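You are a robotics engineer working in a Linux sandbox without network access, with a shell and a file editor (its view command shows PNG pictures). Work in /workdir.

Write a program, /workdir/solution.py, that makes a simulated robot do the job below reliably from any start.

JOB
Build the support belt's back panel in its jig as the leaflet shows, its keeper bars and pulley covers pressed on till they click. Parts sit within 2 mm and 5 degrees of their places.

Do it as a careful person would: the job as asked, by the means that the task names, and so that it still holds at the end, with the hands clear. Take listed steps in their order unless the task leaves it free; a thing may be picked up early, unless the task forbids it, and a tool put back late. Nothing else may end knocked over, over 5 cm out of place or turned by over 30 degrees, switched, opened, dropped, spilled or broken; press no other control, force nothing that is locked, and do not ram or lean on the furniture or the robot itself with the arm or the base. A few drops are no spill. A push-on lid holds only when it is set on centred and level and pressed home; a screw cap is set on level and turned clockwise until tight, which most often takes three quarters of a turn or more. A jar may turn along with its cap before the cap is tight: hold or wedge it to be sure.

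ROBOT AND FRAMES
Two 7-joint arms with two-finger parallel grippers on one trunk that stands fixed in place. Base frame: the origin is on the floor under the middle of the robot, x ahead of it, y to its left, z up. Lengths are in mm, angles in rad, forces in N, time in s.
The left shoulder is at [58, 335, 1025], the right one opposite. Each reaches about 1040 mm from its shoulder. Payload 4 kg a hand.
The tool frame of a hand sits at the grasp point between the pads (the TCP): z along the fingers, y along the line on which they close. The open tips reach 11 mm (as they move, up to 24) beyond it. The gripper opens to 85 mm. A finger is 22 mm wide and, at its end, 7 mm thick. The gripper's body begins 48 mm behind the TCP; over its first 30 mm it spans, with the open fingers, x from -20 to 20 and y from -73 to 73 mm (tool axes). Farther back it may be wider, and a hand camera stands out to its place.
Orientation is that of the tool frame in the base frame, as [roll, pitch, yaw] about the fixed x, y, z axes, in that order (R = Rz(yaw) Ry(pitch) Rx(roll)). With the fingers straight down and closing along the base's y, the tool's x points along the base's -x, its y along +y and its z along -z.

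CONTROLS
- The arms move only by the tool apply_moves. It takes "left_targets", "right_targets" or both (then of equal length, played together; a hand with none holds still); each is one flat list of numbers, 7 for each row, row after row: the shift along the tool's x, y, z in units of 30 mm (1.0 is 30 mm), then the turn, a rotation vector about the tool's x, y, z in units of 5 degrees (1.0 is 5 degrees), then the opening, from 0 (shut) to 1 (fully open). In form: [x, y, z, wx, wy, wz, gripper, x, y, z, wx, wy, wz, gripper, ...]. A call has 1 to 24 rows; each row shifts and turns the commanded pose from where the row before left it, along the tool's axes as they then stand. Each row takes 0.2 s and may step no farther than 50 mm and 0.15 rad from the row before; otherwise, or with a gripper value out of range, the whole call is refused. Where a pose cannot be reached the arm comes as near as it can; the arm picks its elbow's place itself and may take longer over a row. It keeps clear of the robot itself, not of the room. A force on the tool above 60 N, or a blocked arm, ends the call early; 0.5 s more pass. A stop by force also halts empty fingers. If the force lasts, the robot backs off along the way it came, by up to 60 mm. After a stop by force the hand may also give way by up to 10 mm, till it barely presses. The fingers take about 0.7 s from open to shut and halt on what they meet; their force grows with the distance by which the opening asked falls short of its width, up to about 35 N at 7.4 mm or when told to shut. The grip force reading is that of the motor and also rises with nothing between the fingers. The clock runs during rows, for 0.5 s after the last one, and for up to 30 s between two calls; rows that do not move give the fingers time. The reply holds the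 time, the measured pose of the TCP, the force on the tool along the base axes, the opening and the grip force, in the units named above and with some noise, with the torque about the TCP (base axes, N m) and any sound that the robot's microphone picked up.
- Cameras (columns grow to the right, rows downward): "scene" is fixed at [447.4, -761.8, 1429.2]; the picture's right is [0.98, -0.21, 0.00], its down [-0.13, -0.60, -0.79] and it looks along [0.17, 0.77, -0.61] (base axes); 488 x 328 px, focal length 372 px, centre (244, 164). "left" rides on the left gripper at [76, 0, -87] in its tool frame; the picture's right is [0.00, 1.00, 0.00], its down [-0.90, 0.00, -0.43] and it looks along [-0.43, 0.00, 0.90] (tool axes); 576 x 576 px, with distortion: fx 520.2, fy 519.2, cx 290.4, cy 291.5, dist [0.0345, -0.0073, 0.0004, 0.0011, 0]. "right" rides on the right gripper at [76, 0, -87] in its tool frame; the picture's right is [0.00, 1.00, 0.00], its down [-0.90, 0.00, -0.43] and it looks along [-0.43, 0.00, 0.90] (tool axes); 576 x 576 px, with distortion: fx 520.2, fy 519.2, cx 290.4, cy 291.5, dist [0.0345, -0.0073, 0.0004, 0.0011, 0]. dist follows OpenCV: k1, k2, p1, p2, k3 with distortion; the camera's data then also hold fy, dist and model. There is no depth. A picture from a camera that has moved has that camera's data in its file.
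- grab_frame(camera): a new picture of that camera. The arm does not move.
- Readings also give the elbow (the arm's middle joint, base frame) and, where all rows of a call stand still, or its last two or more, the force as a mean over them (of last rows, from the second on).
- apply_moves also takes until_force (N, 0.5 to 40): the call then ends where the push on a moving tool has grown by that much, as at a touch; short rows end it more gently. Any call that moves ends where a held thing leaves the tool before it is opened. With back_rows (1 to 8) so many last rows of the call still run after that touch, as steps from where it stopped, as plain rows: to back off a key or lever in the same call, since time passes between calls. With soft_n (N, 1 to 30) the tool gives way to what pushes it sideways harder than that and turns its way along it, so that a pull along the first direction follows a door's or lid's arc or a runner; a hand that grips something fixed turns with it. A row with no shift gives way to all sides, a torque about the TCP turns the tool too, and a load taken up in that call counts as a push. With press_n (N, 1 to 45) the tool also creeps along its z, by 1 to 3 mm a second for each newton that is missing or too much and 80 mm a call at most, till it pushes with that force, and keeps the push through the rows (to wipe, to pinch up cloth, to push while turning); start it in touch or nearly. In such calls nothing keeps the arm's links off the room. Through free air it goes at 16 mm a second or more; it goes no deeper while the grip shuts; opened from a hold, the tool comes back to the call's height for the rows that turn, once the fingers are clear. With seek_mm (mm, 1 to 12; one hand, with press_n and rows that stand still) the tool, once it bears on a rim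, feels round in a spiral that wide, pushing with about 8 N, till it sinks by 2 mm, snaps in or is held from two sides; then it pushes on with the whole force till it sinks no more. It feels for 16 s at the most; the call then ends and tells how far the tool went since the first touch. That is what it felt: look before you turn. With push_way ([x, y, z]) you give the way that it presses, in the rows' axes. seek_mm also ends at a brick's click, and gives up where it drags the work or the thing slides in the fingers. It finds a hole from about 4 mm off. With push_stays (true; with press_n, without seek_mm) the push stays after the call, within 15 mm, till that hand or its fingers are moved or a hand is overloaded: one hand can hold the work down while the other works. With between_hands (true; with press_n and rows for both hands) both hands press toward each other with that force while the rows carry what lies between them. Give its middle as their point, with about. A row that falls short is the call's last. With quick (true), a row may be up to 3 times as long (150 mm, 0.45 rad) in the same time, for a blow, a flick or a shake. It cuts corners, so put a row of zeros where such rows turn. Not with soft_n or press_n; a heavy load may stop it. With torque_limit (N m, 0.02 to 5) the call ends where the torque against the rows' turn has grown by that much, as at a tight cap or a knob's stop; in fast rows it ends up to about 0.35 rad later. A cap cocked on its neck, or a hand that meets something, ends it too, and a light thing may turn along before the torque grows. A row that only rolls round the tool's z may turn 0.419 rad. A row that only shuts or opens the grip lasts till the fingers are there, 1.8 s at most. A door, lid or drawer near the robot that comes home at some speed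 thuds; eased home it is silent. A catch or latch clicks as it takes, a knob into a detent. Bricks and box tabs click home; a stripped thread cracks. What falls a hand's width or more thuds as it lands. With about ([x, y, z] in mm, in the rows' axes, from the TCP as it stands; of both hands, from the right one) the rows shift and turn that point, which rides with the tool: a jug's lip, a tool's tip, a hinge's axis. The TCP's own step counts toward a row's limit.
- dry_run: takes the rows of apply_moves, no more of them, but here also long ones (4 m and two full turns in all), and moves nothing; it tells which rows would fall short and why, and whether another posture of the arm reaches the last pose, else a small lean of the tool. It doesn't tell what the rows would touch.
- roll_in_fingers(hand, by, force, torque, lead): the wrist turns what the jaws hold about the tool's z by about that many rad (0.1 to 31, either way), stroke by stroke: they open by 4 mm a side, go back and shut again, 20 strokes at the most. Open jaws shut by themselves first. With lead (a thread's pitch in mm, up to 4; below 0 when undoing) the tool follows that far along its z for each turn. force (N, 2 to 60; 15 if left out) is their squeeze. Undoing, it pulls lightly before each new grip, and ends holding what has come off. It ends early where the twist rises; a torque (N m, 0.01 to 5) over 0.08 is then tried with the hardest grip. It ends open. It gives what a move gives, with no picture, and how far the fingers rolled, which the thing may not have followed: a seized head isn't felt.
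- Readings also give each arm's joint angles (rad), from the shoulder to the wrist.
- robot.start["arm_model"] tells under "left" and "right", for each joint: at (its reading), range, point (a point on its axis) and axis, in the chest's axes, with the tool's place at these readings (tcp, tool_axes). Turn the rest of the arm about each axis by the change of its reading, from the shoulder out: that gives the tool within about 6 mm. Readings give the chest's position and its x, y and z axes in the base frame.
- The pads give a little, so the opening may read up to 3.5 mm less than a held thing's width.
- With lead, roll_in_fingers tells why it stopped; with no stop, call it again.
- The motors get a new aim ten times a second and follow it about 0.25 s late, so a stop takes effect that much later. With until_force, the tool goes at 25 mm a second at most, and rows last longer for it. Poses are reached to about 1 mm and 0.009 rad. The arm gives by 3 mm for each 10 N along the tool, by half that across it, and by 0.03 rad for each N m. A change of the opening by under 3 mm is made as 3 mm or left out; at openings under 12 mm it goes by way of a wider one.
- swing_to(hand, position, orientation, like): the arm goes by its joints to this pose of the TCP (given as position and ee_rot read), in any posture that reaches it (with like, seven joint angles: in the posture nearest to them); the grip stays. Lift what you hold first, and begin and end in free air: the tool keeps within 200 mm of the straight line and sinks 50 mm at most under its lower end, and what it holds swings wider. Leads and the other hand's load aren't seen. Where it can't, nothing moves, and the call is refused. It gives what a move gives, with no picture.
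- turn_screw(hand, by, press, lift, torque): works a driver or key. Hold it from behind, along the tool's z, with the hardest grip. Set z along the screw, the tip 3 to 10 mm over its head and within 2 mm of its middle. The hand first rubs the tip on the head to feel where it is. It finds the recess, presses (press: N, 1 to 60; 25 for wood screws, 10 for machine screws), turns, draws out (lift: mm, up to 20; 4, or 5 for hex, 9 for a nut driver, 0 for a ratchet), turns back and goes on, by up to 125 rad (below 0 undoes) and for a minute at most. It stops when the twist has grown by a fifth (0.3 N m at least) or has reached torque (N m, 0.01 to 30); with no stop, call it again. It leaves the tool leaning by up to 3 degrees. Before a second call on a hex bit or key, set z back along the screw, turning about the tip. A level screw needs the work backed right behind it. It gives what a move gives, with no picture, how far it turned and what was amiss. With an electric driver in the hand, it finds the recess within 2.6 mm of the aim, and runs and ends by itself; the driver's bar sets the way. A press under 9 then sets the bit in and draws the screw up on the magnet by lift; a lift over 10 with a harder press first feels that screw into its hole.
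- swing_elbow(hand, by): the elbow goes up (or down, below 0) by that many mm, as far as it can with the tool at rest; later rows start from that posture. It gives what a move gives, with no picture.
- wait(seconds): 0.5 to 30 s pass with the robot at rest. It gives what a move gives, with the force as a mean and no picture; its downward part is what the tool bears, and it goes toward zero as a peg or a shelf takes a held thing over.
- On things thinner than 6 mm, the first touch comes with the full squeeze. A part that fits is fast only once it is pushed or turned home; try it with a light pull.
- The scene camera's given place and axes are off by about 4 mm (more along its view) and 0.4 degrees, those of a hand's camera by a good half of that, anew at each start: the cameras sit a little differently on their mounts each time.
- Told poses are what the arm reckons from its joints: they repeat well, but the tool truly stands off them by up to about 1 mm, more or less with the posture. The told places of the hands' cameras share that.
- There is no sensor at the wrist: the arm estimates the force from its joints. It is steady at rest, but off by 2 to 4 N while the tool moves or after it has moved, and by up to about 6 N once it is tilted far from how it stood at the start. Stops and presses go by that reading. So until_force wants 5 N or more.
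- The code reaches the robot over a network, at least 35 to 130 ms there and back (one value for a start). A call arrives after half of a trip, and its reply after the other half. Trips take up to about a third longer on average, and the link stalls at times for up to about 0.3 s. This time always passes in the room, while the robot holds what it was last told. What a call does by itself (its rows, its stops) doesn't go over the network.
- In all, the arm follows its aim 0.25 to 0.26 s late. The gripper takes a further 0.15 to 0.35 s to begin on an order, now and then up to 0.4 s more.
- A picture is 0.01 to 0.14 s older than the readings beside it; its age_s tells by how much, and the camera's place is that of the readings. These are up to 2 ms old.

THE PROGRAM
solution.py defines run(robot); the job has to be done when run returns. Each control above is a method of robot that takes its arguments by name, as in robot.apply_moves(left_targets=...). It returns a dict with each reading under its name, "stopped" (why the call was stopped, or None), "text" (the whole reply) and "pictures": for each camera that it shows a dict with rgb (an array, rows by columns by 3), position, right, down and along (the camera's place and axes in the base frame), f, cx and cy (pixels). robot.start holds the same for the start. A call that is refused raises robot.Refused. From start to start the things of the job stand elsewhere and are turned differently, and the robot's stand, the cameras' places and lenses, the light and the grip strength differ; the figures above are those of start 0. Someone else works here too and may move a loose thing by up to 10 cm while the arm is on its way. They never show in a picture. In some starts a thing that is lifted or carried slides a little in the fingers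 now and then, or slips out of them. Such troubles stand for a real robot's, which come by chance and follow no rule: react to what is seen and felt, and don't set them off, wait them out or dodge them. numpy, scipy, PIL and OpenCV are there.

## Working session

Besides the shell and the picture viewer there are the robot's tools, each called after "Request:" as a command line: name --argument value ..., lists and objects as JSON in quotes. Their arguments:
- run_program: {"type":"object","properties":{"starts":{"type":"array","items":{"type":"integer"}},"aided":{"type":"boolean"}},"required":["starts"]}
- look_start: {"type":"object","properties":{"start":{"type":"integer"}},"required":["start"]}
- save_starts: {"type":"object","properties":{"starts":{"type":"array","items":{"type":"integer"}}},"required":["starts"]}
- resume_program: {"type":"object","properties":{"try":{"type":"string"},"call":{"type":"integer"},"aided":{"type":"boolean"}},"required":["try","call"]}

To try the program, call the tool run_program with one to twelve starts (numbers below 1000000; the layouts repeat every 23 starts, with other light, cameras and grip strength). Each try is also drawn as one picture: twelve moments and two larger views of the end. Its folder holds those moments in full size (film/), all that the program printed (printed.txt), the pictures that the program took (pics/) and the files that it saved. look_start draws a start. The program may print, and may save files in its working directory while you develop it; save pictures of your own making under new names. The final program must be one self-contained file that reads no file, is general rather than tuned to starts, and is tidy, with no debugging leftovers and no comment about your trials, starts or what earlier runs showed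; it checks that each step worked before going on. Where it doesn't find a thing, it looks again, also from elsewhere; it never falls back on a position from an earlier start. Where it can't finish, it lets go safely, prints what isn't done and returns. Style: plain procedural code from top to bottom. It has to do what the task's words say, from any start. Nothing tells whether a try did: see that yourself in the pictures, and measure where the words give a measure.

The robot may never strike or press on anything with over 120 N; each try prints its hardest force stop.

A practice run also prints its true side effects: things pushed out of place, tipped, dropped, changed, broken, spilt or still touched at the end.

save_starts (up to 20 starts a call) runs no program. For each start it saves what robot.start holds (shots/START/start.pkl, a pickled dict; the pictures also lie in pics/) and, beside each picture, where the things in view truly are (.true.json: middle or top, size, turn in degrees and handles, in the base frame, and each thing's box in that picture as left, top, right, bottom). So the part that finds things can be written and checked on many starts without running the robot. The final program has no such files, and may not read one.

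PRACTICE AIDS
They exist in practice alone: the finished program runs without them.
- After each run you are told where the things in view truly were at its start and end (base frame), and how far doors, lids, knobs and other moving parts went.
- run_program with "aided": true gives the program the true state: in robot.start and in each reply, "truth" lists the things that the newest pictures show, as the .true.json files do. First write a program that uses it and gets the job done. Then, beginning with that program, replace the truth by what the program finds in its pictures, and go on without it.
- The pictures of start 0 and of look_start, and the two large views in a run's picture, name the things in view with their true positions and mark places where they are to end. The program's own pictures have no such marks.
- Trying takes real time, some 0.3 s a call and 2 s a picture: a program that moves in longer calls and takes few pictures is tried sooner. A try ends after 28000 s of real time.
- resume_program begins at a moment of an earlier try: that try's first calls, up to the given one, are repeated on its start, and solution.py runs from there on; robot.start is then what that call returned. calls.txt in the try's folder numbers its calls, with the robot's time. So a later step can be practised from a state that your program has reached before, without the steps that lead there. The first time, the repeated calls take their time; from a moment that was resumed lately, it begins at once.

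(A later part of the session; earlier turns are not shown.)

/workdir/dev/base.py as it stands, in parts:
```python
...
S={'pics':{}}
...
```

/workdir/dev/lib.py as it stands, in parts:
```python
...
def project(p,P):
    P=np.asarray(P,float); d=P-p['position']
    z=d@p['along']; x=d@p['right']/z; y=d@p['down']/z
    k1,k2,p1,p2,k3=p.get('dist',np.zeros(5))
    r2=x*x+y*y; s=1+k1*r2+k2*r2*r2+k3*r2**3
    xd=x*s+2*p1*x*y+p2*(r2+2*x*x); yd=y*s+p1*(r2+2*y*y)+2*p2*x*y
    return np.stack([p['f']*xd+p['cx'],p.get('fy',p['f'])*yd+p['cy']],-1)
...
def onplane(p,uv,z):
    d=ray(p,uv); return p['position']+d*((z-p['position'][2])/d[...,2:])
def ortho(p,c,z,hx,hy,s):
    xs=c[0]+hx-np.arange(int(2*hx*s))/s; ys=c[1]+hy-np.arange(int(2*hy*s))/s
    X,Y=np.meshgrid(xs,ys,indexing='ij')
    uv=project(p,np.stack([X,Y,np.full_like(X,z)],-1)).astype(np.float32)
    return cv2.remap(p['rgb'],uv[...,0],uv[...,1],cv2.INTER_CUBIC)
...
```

```bash
cd /workdir; sed -e 's/^move //' runs/005_start0/printed.txt | cut -c1-200 | sed -n '1,4p;12p;20,92p'; python3 -c "
import pickle
from PIL import Image
P=pickle.load(open('runs/005_start0/views.pkl','rb'))
ks=[f'left{i}' for i in range(8)]+['leftboard','leftboard2','leftboard3','rightboard']
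W=Image.new('RGB',(480*4,480*3))
for i,k in enumerate(ks): W.paste(Image.fromarray(P[k]['rgb']).resize((480,480),Image.LANCZOS),((i%4)*480,(i//4)*480))
W.save('pics/a.png')
"
```

```text
left [ 500.  400. 1000.] err [0.1 0.8 0.1] [-0.23  0.32 -0.13] None 3.0 F [1.7, -1.5, 1.0] gap 85.2 q [-0.387, 0.393, -0.323, 1.541, 0.124, 1.234, 1.618]
left [600. 400. 950.] err [ 0.5 -0.5  0.7] [-0.02  0.02  0.1 ] None 5.9 F [2.0, -1.8, 1.3] gap 85.2 q [-0.152, 0.389, 0.024, 1.803, -0.164, 0.524, 0.297]
right [ 500. -400. 1000.] err [ 0.4 -0.1  1.2] [ 0.    0.03 -0.1 ] None 8.8 F [-0.2, 0.6, -1.4] gap 85.2 q [-0.257, 0.372, -0.136, 1.548, 0.052, 1.223, 1.681]
right [ 600. -400.  950.] err [-0.2  0.7 -0.8] [-0.02  0.08  0.28] None 11.8 F [0.2, 0.0, -0.8] gap 85.2 q [-0.052, 0.391, 0.162, 1.808, -0.279, 0.536, 0.403]
left_joint angles: [-0.152, 0.387, 0.024, 1.805, -0.162, 0.522, 0.297]
right_joint angles: [-0.052, 0.391, 0.162, 1.808, -0.279, 0.536, 0.403]
right_elbow: [220.9, -343.9, 1414.0]
right joints allow a turn about the tool's z of: [4.189, -3.84]
chest position: [0.1, -0.2, 1024.8]
chest axes: [[1.0, 0.0, 0.0], [0.0, 1.0, 0.0], [0.0, 0.0, 1.0]]
left [ 692.7   14.9 1024.1] err [-0.4  0.1 -0.4] [ 0.23 -0.06  0.29] None 14.9 F [0.4, 0.5, 0.5] gap 85.2 q [0.508, 0.682, 0.04, 1.038, 0.045, 0.99, -0.155]
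left [692.   15.2 924.1] err [ 1.  -0.2  0.3] [-0.34 -0.1  -0.13] None 16.5 F [0.6, -0.7, 1.1] gap 85.2 q [0.497, 0.756, 0.031, 1.23, 0.045, 0.721, -0.157]
left [689.5  65.  844.1] err [ 0.1  0.3 -0.4] [ 0.19 -0.04 -0.03] None 18.1 F [1.3, 0.0, 0.6] gap 85.2 q [0.621, 0.836, 0.248, 1.374, 0.038, 0.56, -0.518]
left [684.2 -42.  841.1] err [-0.1 -0.5  0.3] [0.24 0.13 0.11] None 19.7 F [0.3, 1.1, 0.3] gap 85.2 q [0.644, 0.873, 0.106, 1.33, 0.099, 0.438, -0.328]
left [717.4  19.8 926. ] err [-0.7  1.3 -0.5] [-0.26 -0.13 -0.18] None 22.2 F [2.1, -1.7, 0.8] gap 85.2 q [0.166, 1.059, -0.529, 0.648, 0.168, 1.297, 0.972]
left [707.3  61.2 906.8] err [ 0.1 -0.4 -0.4] [-0.04  0.08 -0.  ] None 26.4 F [1.5, 0.2, 0.0] gap 85.2 q [0.497, 1.047, 0.136, 0.6, 0.038, 1.424, -1.136]
left [723.6  42.8 902.8] err [-3.7  3.   0.6] [ 0.24 -1.74  7.52] None 29.0 F [-0.8, 0.8, 0.6] gap 85.2 q [0.412, 1.297, 0.0, 0.037, 0.017, 1.782, -0.19]
left [635.2  35.8 877.4] err [ 0.4  0.2 -0.5] [-0.16 -0.27  0.11] None 32.5 F [1.3, 1.1, -0.1] gap 85.2 q [0.805, 0.698, 0.379, 1.986, 0.089, -0.372, -0.37]
left [ 651.1  320.  1039.1] err [ 0.5 -0.9  0.6] [0.08 0.19 0.04] None 35.3 F [1.4, -1.2, 1.2] gap 85.2 q [-0.052, 0.4, -0.11, 1.473, 0.084, 0.841, -0.082]
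left [589.7 300.  859.1] err [ 0.4  0.1 -0.4] [0.08 0.19 0.04] None 37.3 F [0.4, 0.6, 0.8] gap 85.2 q [0.068, 0.524, -0.007, 1.963, 0.164, 0.225, -0.225]
left [729.7 320.  859.1] err [0.  0.  0.6] [ 0.08 -0.21  0.15] None 39.1 F [0.9, 0.1, 0.8] gap 85.2 q [-0.03, 0.759, -0.079, 1.466, 0.138, 0.48, -0.127]
left [550. 450. 950.] err [-0.1  1.3  0. ] [-0.08  0.02 -0.33] None 41.2 F [-0.6, 0.3, 0.0] gap 85.2 q [-0.611, 0.347, -0.361, 1.906, -0.016, 0.492, 0.312]
right [ 692.7   -4.9 1024.1] err [-0.2 -0.4 -0.4] [-0.05 -0.12 -0.04] None 44.3 F [-0.1, -0.5, -1.6] gap 85.2 q [0.576, 0.696, 0.164, 1.018, -0.059, 1.0, -0.105]
right [692.   -5.2 924.1] err [0.3 0.  0.2] [-0.05 -0.12 -0.04] None 45.9 F [0.2, 1.4, -1.9] gap 85.2 q [0.59, 0.766, 0.173, 1.213, -0.087, 0.737, -0.091]
right [689.5 -55.  844.1] err [ 0.3 -0.   0.7] [0.13 0.08 0.18] None 47.5 F [0.6, 1.0, -0.3] gap 85.2 q [0.686, 0.852, 0.349, 1.356, -0.11, 0.576, -0.419]
right [684.2  52.  841.1] err [ 0.1  0.3 -0.8] [ 0.05 -0.07 -0.27] None 49.1 F [-0.1, 0.1, -1.7] gap 85.2 q [0.71, 0.887, 0.206, 1.314, -0.054, 0.44, -0.234]
right [717.4  -9.8 926. ] err [0.7 0.3 0.2] [-0.09 -0.18  0.26] None 51.7 F [-1.8, -0.5, -0.9] gap 85.2 q [0.227, 1.061, -0.389, 0.6, 0.049, 1.319, 1.002]
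right [707.3 -51.2 906.8] err [-0.5 -0.2  0.5] [ 0.15  0.14 -0.16] None 55.9 F [-0.8, 0.5, -2.0] gap 85.2 q [0.534, 1.066, 0.246, 0.562, -0.061, 1.452, -1.117]
right [723.6 -32.8 902.8] err [-4.7 -4.1 -0.2] [ -0.58  -2.52 -11.43] None 58.5 F [-0.9, 0.7, -1.0] gap 85.2 q [0.433, 1.295, 0.129, 0.038, -0.094, 1.775, -0.271]
right [635.2 -25.8 877.4] err [-0.3 -0.7  0.2] [0.4  0.37 0.08] None 62.0 F [1.0, 0.7, -1.1] gap 85.2 q [0.768, 0.689, 0.305, 1.965, -0.01, -0.342, -0.258]
right [ 651.1 -320.  1039.1] err [-0.3  0.7  1.4] [-0.08 -0.1   0.25] None 64.8 F [1.3, 0.3, -0.4] gap 85.2 q [0.031, 0.387, 0.017, 1.484, 0.0, 0.833, -0.012]
right [ 589.7 -300.   859.1] err [ 0.7 -0.5 -1.1] [-0.08  0.02 -0.33] None 66.8 F [0.8, 0.1, -1.2] gap 85.2 q [0.113, 0.524, 0.056, 1.97, 0.026, 0.213, -0.101]
right [ 729.7 -320.   859.1] err [-0.2  1.4  0.1] [-0.19  0.13  0.2 ] None 68.6 F [0.5, 0.2, -2.9] gap 85.2 q [0.019, 0.757, 0.002, 1.463, 0.017, 0.485, -0.028]
right [ 550. -450.  950.] err [ 0.1 -0.8 -0.7] [ 0.29 -0.38  0.14] None 70.7 F [0.8, -0.5, -1.3] gap 85.2 q [-0.525, 0.333, -0.248, 1.918, -0.119, 0.48, 0.403]
['stopped', 'text', 'taken']
right [720. -50. 830.] err [ 0.2  0.  -1.9] [-0.07  0.3  -0.22] None 73.9 F [-0.4, 0.2, 0.6] gap 85.2 q [0.398, 0.899, -0.024, 1.274, 0.087, 0.541, -0.129]
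zero right [720. -50. 830.] err [ 0.2 -0.3 -1.5] [-0.03  0.32 -0.19] None 74.6 F [-0.3, 0.2, 0.6] gap 85.2 q [0.398, 0.897, -0.024, 1.276, 0.087, 0.539, -0.129]
zero right [720. -50. 830.] err [ 0.2 -0.3 -1.5] [-0.07  0.3  -0.22] None 75.3 F [-0.3, 0.2, 0.7] gap 85.2 q [0.398, 0.897, -0.024, 1.276, 0.087, 0.539, -0.129]
zero right [720. -50. 830.] err [ 0.2 -0.3 -1.6] [-0.07  0.3  -0.22] None 76.1 F [-0.3, 0.0, 0.7] gap 85.2 q [0.398, 0.897, -0.024, 1.276, 0.087, 0.539, -0.129]
wait right [720. -50. 830.] err [ 0.2 -0.3 -1.6] [-0.07  0.3  -0.22] None 77.6 F [-0.2, 0.1, 0.6] gap 85.2 q [0.398, 0.897, -0.024, 1.276, 0.087, 0.539, -0.129]
step right [720.3 -50.  830. ] err [-0.1 -0.3 -1.5] [-0.07  0.3  -0.22] None 78.4 F [-0.3, 0.1, 0.6] gap 85.2 q [0.398, 0.897, -0.024, 1.276, 0.087, 0.539, -0.129]
step right [720.6 -50.  830. ] err [ 0.9 -0.7 -1.5] [-0.07  0.3  -0.22] None 79.1 F [0.0, 0.3, -0.7] gap 85.2 q [0.396, 0.899, -0.024, 1.271, 0.087, 0.543, -0.127]
step right [720.9 -50.  830. ] err [ 0.5 -0.7 -1.5] [-0.07  0.3  -0.22] None 79.8 F [-0.1, 0.3, -0.6] gap 85.2 q [0.396, 0.899, -0.024, 1.271, 0.087, 0.543, -0.127]
step right [721.2 -50.  830. ] err [ 0.3 -0.7 -1.4] [-0.07  0.3  -0.22] None 80.6 F [-0.1, 0.3, -0.7] gap 85.2 q [0.396, 0.899, -0.024, 1.271, 0.087, 0.543, -0.127]
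step right [720.9 -50.  830. ] err [ 0.6 -0.7 -1.4] [-0.07  0.3  -0.22] None 81.3 F [0.0, 0.2, -0.6] gap 85.2 q [0.396, 0.899, -0.024, 1.271, 0.087, 0.543, -0.127]
step right [720.6 -50.  830. ] err [ 0.9 -0.7 -1.4] [-0.07  0.3  -0.22] None 82.0 F [-0.1, 0.3, -0.7] gap 85.2 q [0.396, 0.899, -0.024, 1.271, 0.087, 0.543, -0.127]
step right [720.3 -50.  830. ] err [ 1.2 -0.7 -1.4] [-0.07  0.3  -0.22] None 82.8 F [-0.1, 0.3, -0.7] gap 85.2 q [0.396, 0.899, -0.024, 1.271, 0.087, 0.543, -0.127]
step right [720. -50. 830.] err [ 0.2 -0.3 -1.6] [-0.07  0.3  -0.22] None 83.5 F [0.4, 0.0, -1.3] gap 85.2 q [0.398, 0.897, -0.024, 1.276, 0.087, 0.539, -0.129]
step right [722. -50. 830.] err [ 0.3 -0.8 -1.3] [-0.03  0.32 -0.19] None 84.2 F [0.9, 0.5, -0.7] gap 85.2 q [0.394, 0.901, -0.026, 1.267, 0.087, 0.545, -0.126]
step right [720. -50. 830.] err [ 0.2 -0.1 -1.7] [-0.07  0.3  -0.22] None 85.0 F [0.8, 0.2, -0.7] gap 85.2 q [0.398, 0.897, -0.024, 1.276, 0.087, 0.539, -0.129]
step right [720.  -49.7 830. ] err [ 0.4 -0.6 -1.6] [-0.07  0.3  -0.22] None 85.7 F [0.8, 0.2, -0.7] gap 85.2 q [0.398, 0.897, -0.024, 1.276, 0.087, 0.539, -0.129]
step right [720.  -49.4 830. ] err [ 0.4 -0.9 -1.7] [-0.07  0.3  -0.22] None 86.5 F [0.7, 0.3, -0.8] gap 85.2 q [0.398, 0.897, -0.024, 1.276, 0.087, 0.539, -0.129]
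step right [720.  -49.1 830. ] err [ 0.3 -0.1 -1.5] [-0.07  0.3  -0.22] None 87.2 F [-0.2, 0.6, -0.9] gap 85.2 q [0.4, 0.899, -0.024, 1.272, 0.087, 0.541, -0.131]
step right [720.  -48.8 830. ] err [ 0.3 -0.6 -1.7] [-0.07  0.3  -0.22] None 87.9 F [-0.2, 0.6, -0.7] gap 85.2 q [0.4, 0.899, -0.024, 1.272, 0.087, 0.541, -0.131]
step right [720.  -49.1 830. ] err [ 0.3 -0.3 -1.6] [-0.07  0.3  -0.22] None 88.7 F [-0.1, 0.6, -0.7] gap 85.2 q [0.4, 0.899, -0.024, 1.272, 0.087, 0.541, -0.131]
step right [720.  -49.4 830. ] err [ 0.3  0.  -1.6] [-0.07  0.3  -0.22] None 89.4 F [-0.2, 0.5, -0.7] gap 85.2 q [0.4, 0.899, -0.024, 1.272, 0.087, 0.541, -0.131]
step right [720.  -49.7 830. ] err [ 0.3 -0.8 -1.4] [-0.07  0.3  -0.22] None 90.1 F [0.6, 0.7, -2.2] gap 85.2 q [0.398, 0.897, -0.024, 1.276, 0.087, 0.539, -0.129]
step right [720. -50. 830.] err [ 0.3 -0.4 -1.3] [-0.07  0.3  -0.22] None 90.9 F [0.5, 0.8, -2.2] gap 85.2 q [0.398, 0.897, -0.024, 1.276, 0.087, 0.539, -0.129]
step right [720. -48. 830.] err [ 0.5 -0.1 -1.5] [-0.07  0.3  -0.22] None 91.6 F [0.8, 0.8, -0.8] gap 85.2 q [0.401, 0.901, -0.023, 1.269, 0.087, 0.543, -0.133]
step right [720. -50. 830.] err [ 0.5 -0.4 -1.7] [-0.03  0.32 -0.19] None 92.3 F [1.2, 0.6, -1.0] gap 85.2 q [0.398, 0.897, -0.024, 1.276, 0.087, 0.539, -0.129]
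step right [720.  -50.  830.3] err [ 0.5 -0.2 -1.9] [-0.07  0.3  -0.22] None 93.1 F [1.2, 0.5, -1.0] gap 85.2 q [0.398, 0.897, -0.024, 1.276, 0.087, 0.539, -0.129]
step right [720.  -50.  830.6] err [ 0.3 -0.4 -1.3] [-0.07  0.3  -0.22] None 93.8 F [1.3, 0.8, 0.1] gap 85.2 q [0.398, 0.895, -0.024, 1.274, 0.087, 0.541, -0.129]
step right [720.  -50.  830.9] err [ 0.3 -0.4 -1.7] [-0.07  0.3  -0.22] None 94.6 F [1.3, 0.8, 0.2] gap 85.2 q [0.398, 0.895, -0.024, 1.274, 0.087, 0.541, -0.129]
step right [720.  -50.  831.2] err [ 0.3 -0.4 -2. ] [-0.07  0.3  -0.22] None 95.3 F [1.3, 0.9, 0.1] gap 85.2 q [0.398, 0.895, -0.024, 1.274, 0.087, 0.541, -0.129]
step right [720.  -50.  830.9] err [ 0.3 -0.4 -1.7] [-0.07  0.3  -0.22] None 96.0 F [1.3, 0.8, 0.2] gap 85.2 q [0.398, 0.895, -0.024, 1.274, 0.087, 0.541, -0.129]
step right [720.  -50.  830.6] err [ 0.3 -0.4 -1.4] [-0.07  0.3  -0.22] None 96.8 F [1.3, 1.0, 0.1] gap 85.2 q [0.398, 0.895, -0.024, 1.274, 0.087, 0.541, -0.129]
step right [720.  -50.  830.3] err [ 0.3 -0.4 -1.1] [-0.07  0.3  -0.22] None 97.5 F [1.2, 0.9, 0.1] gap 85.2 q [0.398, 0.895, -0.024, 1.274, 0.087, 0.541, -0.129]
step right [720. -50. 830.] err [ 0.1 -0.4 -1.7] [-0.07  0.3  -0.22] None 98.2 F [1.0, 0.1, -0.9] gap 85.2 q [0.398, 0.897, -0.024, 1.276, 0.087, 0.539, -0.129]
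step right [720. -50. 832.] err [ 0.1 -0.4 -1.5] [-0.07  0.3  -0.22] None 99.0 F [1.4, 0.2, -1.3] gap 85.2 q [0.398, 0.894, -0.024, 1.274, 0.087, 0.543, -0.129]
step right [720. -50. 830.] err [ 0.2 -0.4 -2. ] [-0.07  0.3  -0.22] None 99.7 F [0.4, 0.7, -0.7] gap 85.2 q [0.398, 0.897, -0.024, 1.276, 0.087, 0.539, -0.129]
right [720. -50. 830.] err [ 0.5 -0.1  0.9] [-0.1  -0.26  0.14] None 100.5 F [0.4, -0.2, -1.3] gap 85.2 q [0.398, 0.892, -0.024, 1.283, 0.091, 0.531, -0.126]
right [720. -50. 830.] err [-0.8 -0.3 -0.4] [0.02 0.33 0.17] None 101.2 F [1.2, 0.4, -0.2] gap 85.2 q [0.394, 0.894, -0.03, 1.278, 0.087, 0.543, -0.122]
right [720. -50. 830.] err [ 0.4  0.6 -0.8] [-0.05 -0.12 -0.33] None 101.9 F [0.6, 0.4, -0.3] gap 85.2 q [0.405, 0.895, -0.017, 1.281, 0.089, 0.531, -0.138]
right [720. -50. 830.] err [ 0.2 -0.5  0.8] [-0.04 -0.12  0.19] None 102.7 F [0.0, -0.3, -0.4] gap 85.2 q [0.398, 0.892, -0.024, 1.283, 0.091, 0.531, -0.126]
right [720. -50. 830.] err [ 0.1 -0.4  0.5] [-0.04 -0.12  0.19] None 103.4 F [0.1, -0.2, -0.4] gap 85.2 q [0.398, 0.892, -0.024, 1.283, 0.091, 0.531, -0.126]
{'stopped': None, 'text': 'every row is in reach', 'every row is in reach': '', 'pictures': {}}
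{'stopped': None, 'text': 'every row is in reach', 'every row is in reach': '', 'pictures': {}}
right [720. -50. 830.] err [-0.7  0.9 -0.5] [ 0.07  0.35 -0.32] None 104.8 F [0.1, 0.9, 0.2] gap 85.2 q [0.401, 0.895, -0.023, 1.274, 0.086, 0.543, -0.133]
```

View /workdir/pics/a.png

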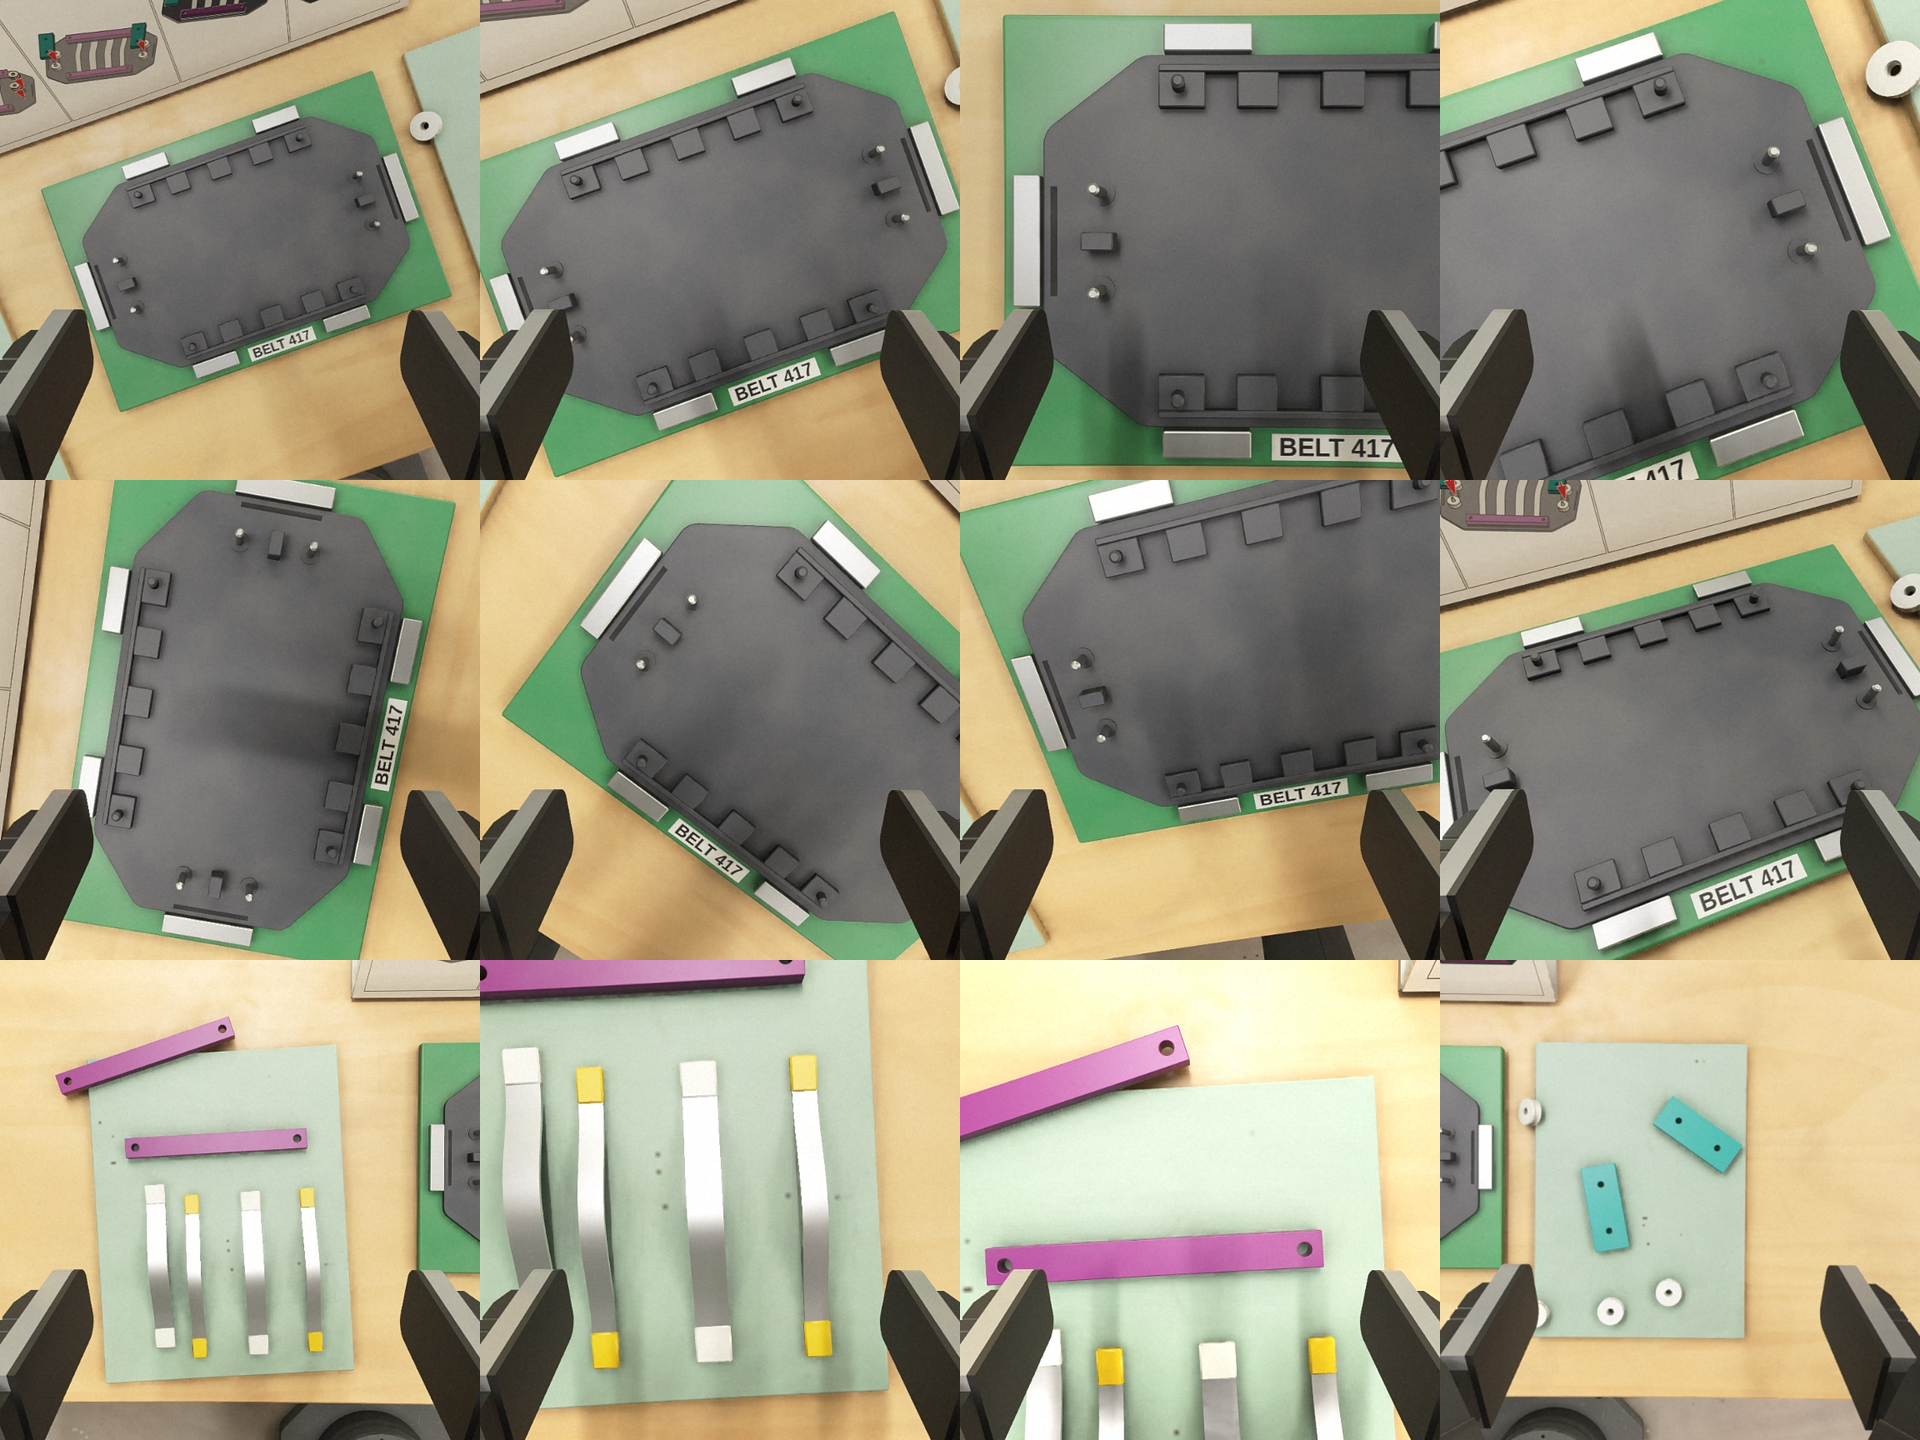

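```bash
cd /workdir/dev; cat > ba.py <<'EOF'
from lib import *
from scipy.spatial.transform import Rotation as Rot
from scipy.optimize import least_squares
from scipy.ndimage import map_coordinates
P=pickle.load(open('../runs/005_start0/views.pkl','rb'))
def adj(p,e):
    q=dict(p); A=np.stack([p['right'],p['down'],p['along']],1)
    q['position']=p['position']+A@e[:3]; B=A@Rot.from_rotvec(e[3:6]/200).as_matrix()
    q['right'],q['down'],q['along']=B.T
    if len(e)>6: q['f']=p['f']*(1+e[6]/100); q['fy']=p['fy']*(1+e[6]/100)
    return q
def prism(poly,z0,z1,name):
    out=[]
    poly=np.array(poly,float)
    for a,b in zip(poly,np.roll(poly,-1,0)):
        t=(b-a)/np.linalg.norm(b-a); n=np.array([t[1],-t[0]])
        if n@((a+b)/2-poly.mean(0))<0: n=-n
        L=np.linalg.norm(b-a)
        for s in np.linspace(3,L-3,int(L/3)):
            out.append((a+t*s,t,n,z0,z1,name))
    return out
def rect(x0,x1,y0,y1): return [(x0,y0),(x1,y0),(x1,y1),(x0,y1)]
E=prism(rect(-105,105,-155,155),740,750,'plate')
for s in (1,-1):
    E+=prism(rect(-30,30,s*136,s*148),750,756,'stopE')
    for t in (1,-1): E+=prism(rect(s*86,s*98,t*40,t*80),750,756,'stopS')
if __name__=='__main__':
  for h in ('left','right'):
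    e=np.zeros(7); J=np.array([720,5,0,0.])
    V=[P[f'{h}{i}'] for i in range(8)]
    for W in (12,6,4,3):
        obs=[]
        for p in V:
            q=adj(p,e); rgb=cv2.GaussianBlur(p['rgb'].astype(np.float32),(0,0),0.7)
            g=(rgb[...,1]-rgb[...,0])
            lum=rgb[...,0]
            pts=[];tan=[];nm=[];nn=[]
            for a,t,n,z0,z1,name in E:
                X=np.r_[a+J[:2],z1]
                if (q['position']-X)[:2]@n>0: continue
                pts.append(np.r_[a,z1]);nm.append(name);nn.append(np.r_[n,0]);tan.append(np.r_[t,0])
            pts=np.array(pts);nn=np.array(nn);nm=np.array(nm);tan=np.array(tan)
            Rz=Rot.from_euler('z',J[3]/200).as_matrix()
            X=pts@Rz.T+J[:3]; uv=project(q,X); tt=project(q,X+tan)-uv; n2=np.stack([tt[:,1],-tt[:,0]],1); n2/=np.linalg.norm(n2,axis=1)[:,None]
            n2*=np.sign(((project(q,X+nn)-uv)*n2).sum(1))[:,None]
            s=np.arange(-W,W+.01,.25); S=uv[:,None]+n2[:,None]*s[None,:,None]
            pr=map_coordinates(lum,[S[...,1],S[...,0]],order=1); d=np.gradient(pr,axis=1)*4*np.where(nm=='plate',1,-1)[:,None]
            k=d.argmax(1); ok=(d.max(1)>12)&(k>0)&(k<len(s)-1)&(uv>8).all(1)&(uv<568).all(1)&~((uv[:,1]>350)&(abs(uv[:,0]-288)>160))
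            obs.append((pts[ok],(uv+n2*s[k][:,None])[ok],n2[ok],nm[ok],nn[ok]))
        def res(x,cat=True):
            out=[]
            Rz=Rot.from_euler('z',x[10]/200).as_matrix()
            for i,(p,(pts,uv,n2,nm,nn)) in enumerate(zip(V,obs)):
                ee=x[:7].copy(); ee[:6]+=x[17+6*i:23+6*i]
                pp=pts.copy()
                for j,name in enumerate(('plate','stopE','stopS')):
                    pp[nm==name]+=nn[nm==name]*x[11+j]
                    if j: pp[nm==name,2]+=x[14+j]
                out.append(((project(adj(p,ee),pp@Rz.T+x[7:10])-uv)*n2).sum(1))
            if not cat: return out
            return np.concatenate(out+[x[17:]/0.3*.5,x[14:15],x[6:7]*FW])
        for FW in (0.01,100):
          x0=np.r_[e,J,np.zeros(6+48)]
          r=least_squares(res,x0,loss='soft_l1',f_scale=.4); x=r.x
          if W==3: print(h,'cam',np.round(x[:7],2),'jig',np.round(x[7:11],2),'model',np.round(x[11:17],2),'res',[round(float(np.median(abs(o))),2) for o in res(x,False)])
        e=x[:7];J=x[7:11]
    print(np.round(x[17:].reshape(-1,6),2))
    pickle.dump(x,open(f'cal_{h}.pkl','wb'))
EOF
python3 ba.py
cat > m2.py <<'EOF'
from ba import *
x=pickle.load(open('cal_left.pkl','rb'))
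i=2; e=x[:7].copy(); e[:6]+=x[17+6*i:23+6*i]; q=adj(P[f'left{i}'],e)
s=8
im=ortho(q,(x[7],x[8]+70),757+x[9],105,90,s)
im=np.clip((im.astype(float)-30)*2,0,255).astype(np.uint8)
for v in range(-10,161,10): cv2.line(im,(int((160-v)*s),0),(int((160-v)*s),2000),(255,0,0) if v%50 else (0,255,255),1)
for v in range(-100,111,10): cv2.line(im,(0,int((105-v)*s)),(2000,int((105-v)*s)),(255,0,0) if v%50 else (0,255,255),1)
Image.fromarray(im).save('../pics/a.png')
EOF
python3 m2.py
```

```text
left cam [-1.48  1.36  2.46  0.86  0.06 -0.32 -0.11] jig [ 7.2051e+02  5.6100e+00 -2.0800e+00 -1.2000e-01] model [-0.01 -0.42 -0.21  0.    1.18  0.8 ] res [0.2, 0.15, 0.32, 0.17, 0.19, 0.09, 0.14, 0.17]
left cam [-1.49  1.35  2.13  0.85  0.06 -0.35 -0.  ] jig [ 7.2051e+02  5.6200e+00 -2.0400e+00 -9.0000e-02] model [-0.01 -0.42 -0.21 -0.    1.18  0.8 ] res [0.2, 0.15, 0.32, 0.17, 0.19, 0.09, 0.14, 0.18]
[[-0.05 -0.01 -0.23 -0.09  0.19 -0.  ]
 [ 0.01  0.26 -0.07  0.11 -0.15 -0.05]
 [-0.07 -0.18 -0.02 -0.01  0.12  0.08]
 [ 0.44 -0.05  0.34  0.1  -0.04 -0.09]
 [ 0.14  0.06  0.06 -0.09 -0.28 -0.11]
 [-0.09  0.17  0.14 -0.03  0.2   0.13]
 [-0.02 -0.16 -0.7   0.11  0.    0.16]
 [-0.14 -0.03  0.12 -0.09 -0.07 -0.1 ]]
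right cam [ 0.39  0.46 -8.72 -0.05  0.4  -0.83 -0.08] jig [ 7.1944e+02  3.5600e+00 -4.0000e-02 -7.0000e-02] model [-0.23 -0.41 -0.28  0.    0.88  0.58] res [0.16, 0.14, 0.25, 0.19, 0.18, 0.11, 0.25, 0.13]
right cam [ 0.41  0.45 -8.96 -0.05  0.4  -0.81 -0.  ] jig [ 7.1946e+02  3.5500e+00 -1.0000e-02 -9.0000e-02] model [-0.23 -0.41 -0.28 -0.    0.88  0.58] res [0.16, 0.14, 0.25, 0.18, 0.18, 0.11, 0.25, 0.13]
[[-0.07 -0.02  0.04 -0.14 -0.13 -0.12]
 [ 0.18  0.07  0.36  0.08 -0.05 -0.07]
 [ 0.23 -0.17  0.2   0.06 -0.21  0.16]
 [-0.05 -0.17 -0.05  0.1   0.12 -0.04]
 [-0.07 -0.   -0.08 -0.26  0.18 -0.  ]
 [-0.13  0.32 -0.18  0.07 -0.28 -0.06]
 [-0.02 -0.03  0.05 -0.05  0.16  0.12]
 [ 0.    0.08 -0.27  0.07  0.14  0.04]]
```

View /workdir/pics/a.png

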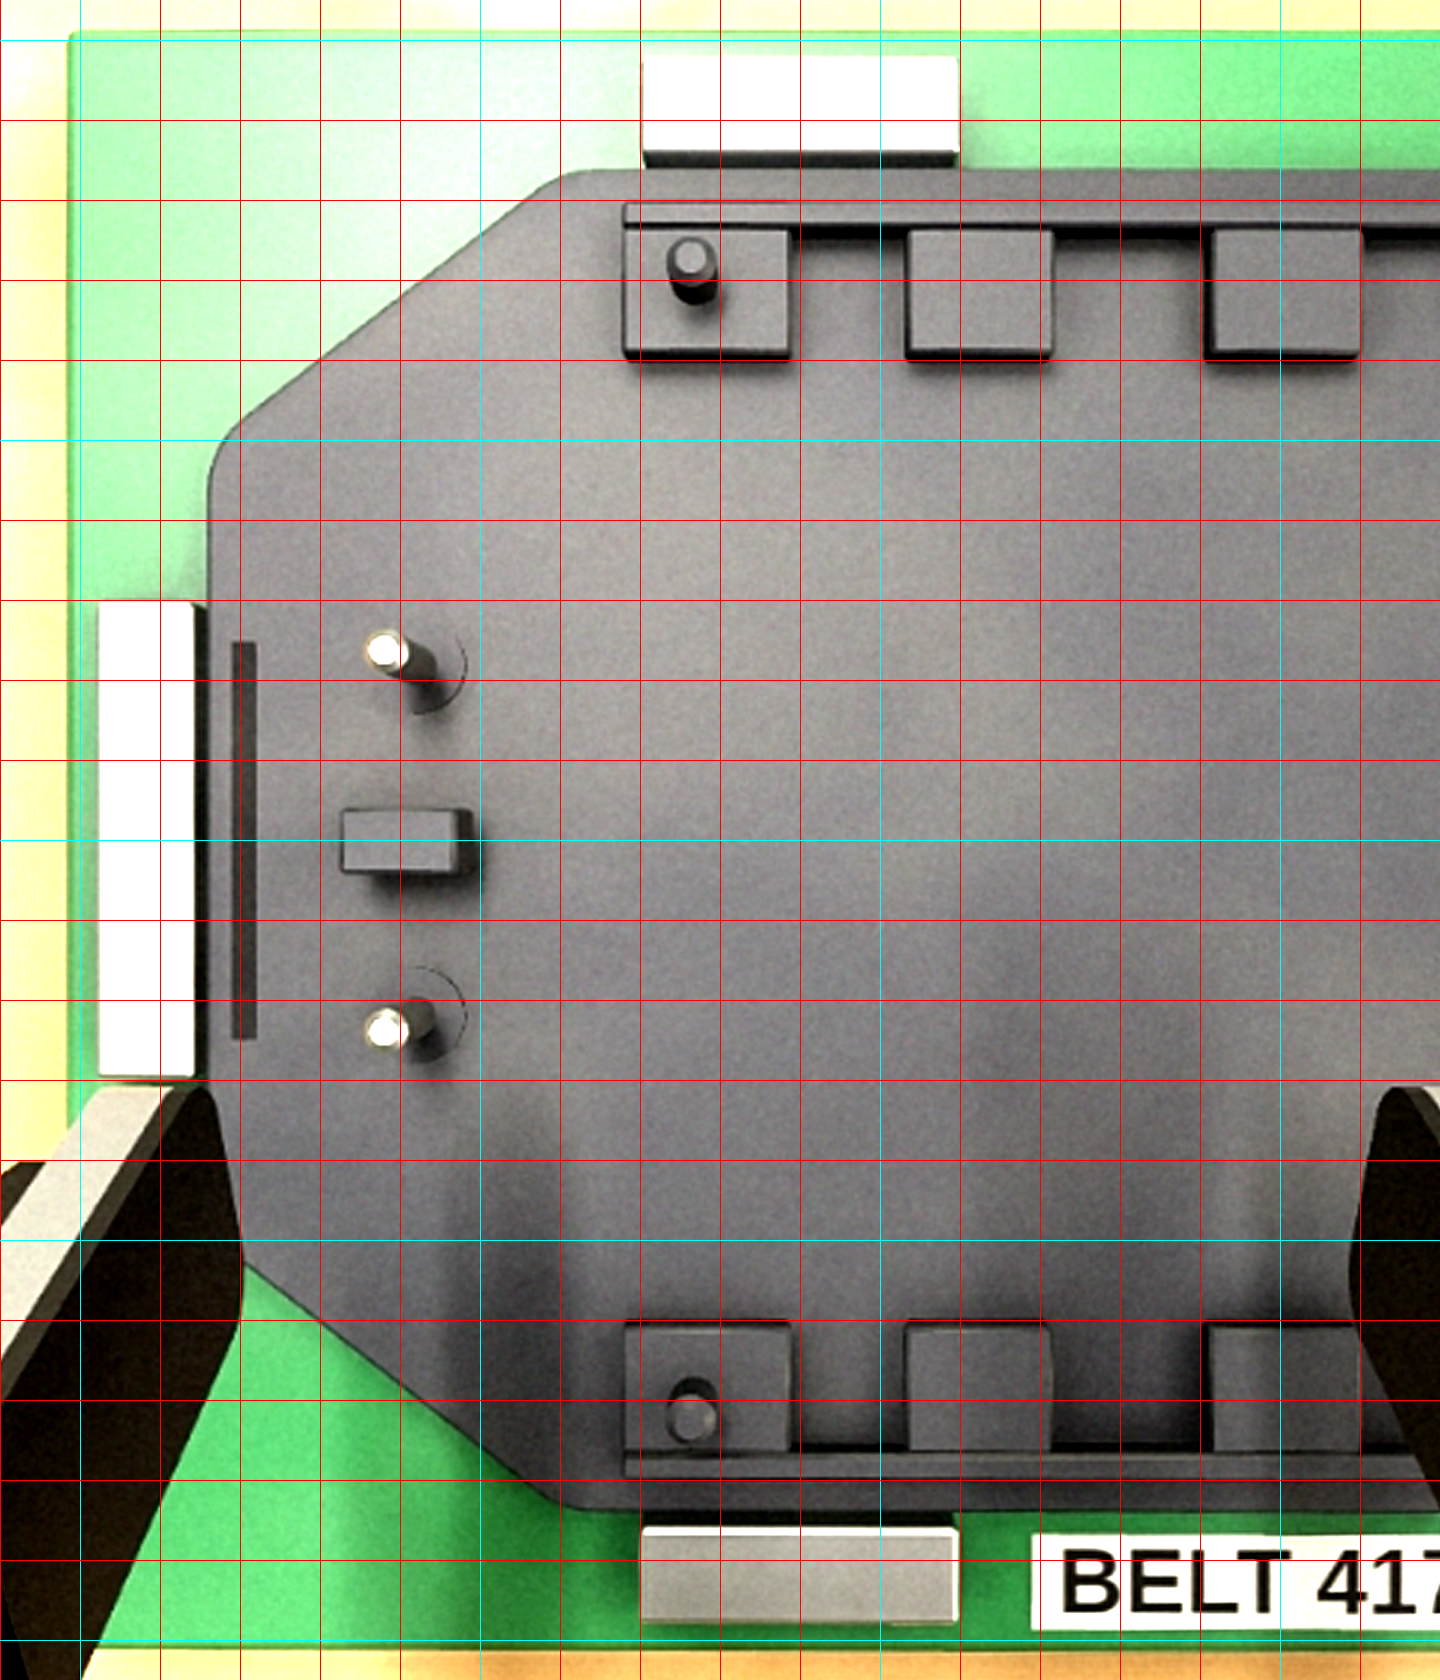

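```bash
cd /workdir/dev; cat > m3.py <<'EOF'
from ba import *
V=[]
for h in ('left','right'):
    x=pickle.load(open(f'cal_{h}.pkl','rb'))
    for i in range(1,8):
        e=x[:7].copy(); e[:6]+=x[17+6*i:23+6*i]; q=adj(P[f'{h}{i}'],e); q['position']=q['position']-x[7:10]; q['rgb']=q['rgb'].astype(np.float32); V.append(q)
def stack(c,z,r,s):
    out=[]
    for q in V:
        uv=project(q,np.r_[c,z])
        if (uv>25).all() and (uv<550).all() and not(uv[1]>340 and abs(uv[0]-288)>150): 
            m=ortho(q,c,z,r,r,s).mean(2); out.append(m)
    return np.array(out)
tiles=[]
for name,c,zs,r in [('post',(69,73),(761,769),2.6),('post',(-69,-73),(761,769),2.6),('pin',(22,107),(767,774),2.6),('pin',(-22,-107),(767,774),2.6),('blk',(69,38),(755,761),10),('blk',(-69,0),(755,761),10.5),('mid',(0,107),(760,768),7.5),('rim',(78,82),(756,763),4),('slot',(0,131),(750,756),4),('base',(22,107),(751,757),7)]:
    best=[]
    for z in np.arange(*zs,.25):
        S=stack(c,z,r,8); S=S-S.mean((1,2),keepdims=True); S/=S.std((1,2),keepdims=True); best.append((S.mean(0).var(),z))
    z=max(best)[1]; print(name,c,z,round(max(best)[0],2),len(S))
    S=stack(c,z,12,16); S=S/np.median(S,axis=(1,2),keepdims=True); m=np.clip(np.median(S,0)*140,0,255).astype(np.uint8); m=np.dstack([m]*3).copy()
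    for k in range(0,25):
        cv2.line(m,(k*16,0),(k*16,384 if k==12 else 8),(255,0,0),1); cv2.line(m,(0,k*16),(384 if k==12 else 8,k*16),(255,0,0),1)
    tiles.append(m)
Image.fromarray(np.vstack([np.hstack(tiles[:5]),np.hstack(tiles[5:])])).save('../pics/a.png')
# parts
x=pickle.load(open('cal_left.pkl','rb'))
q=adj(P['leftboard3'],x[:7]); 
for uv in ((45*1.2,305*1.2),(345*1.2,289*1.2)): print(onplane(q,np.array(uv),757+x[9]))
a=ortho(q,(733.5,345.5),757+x[9],20,90,10)
q=adj(P['leftboard2'],x[:7]); b=ortho(q,(618,300),751+x[9],85,60,6).transpose(1,0,2)
x=pickle.load(open('cal_right.pkl','rb'))
q=adj(P['rightboard2'],x[:7]); c=ortho(q,(577,-255.5),757+x[9],16,16,12)
q=adj(P['rightboard3'],x[:7]); d=ortho(q,(743,-335),756+x[9],45,45,8)
W=Image.new('RGB',(1800,1520)); W.paste(Image.fromarray(a),(0,0)); W.paste(Image.fromarray(b),(0,400)); W.paste(Image.fromarray(c),(0,1120)); W.paste(Image.fromarray(d),(1040,400)); W.save('../pics/b.png')
EOF
python3 m3.py
```

```text
post (69, 73) 767.0 0.87 9
post (-69, -73) 766.25 0.75 9
pin (22, 107) 771.25 0.92 10
pin (-22, -107) 771.0 0.93 8
blk (69, 38) 759.5 0.9 13
blk (-69, 0) 758.75 0.73 12
mid (0, 107) 764.5 0.79 8
rim (78, 82) 759.25 0.84 9
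slot (0, 131) 755.0 0.97 8
base (22, 107) 756.0 0.44 10
[729.20643058 418.94578361 754.9622087 ]
[737.52732044 272.42691216 754.9622087 ]
```

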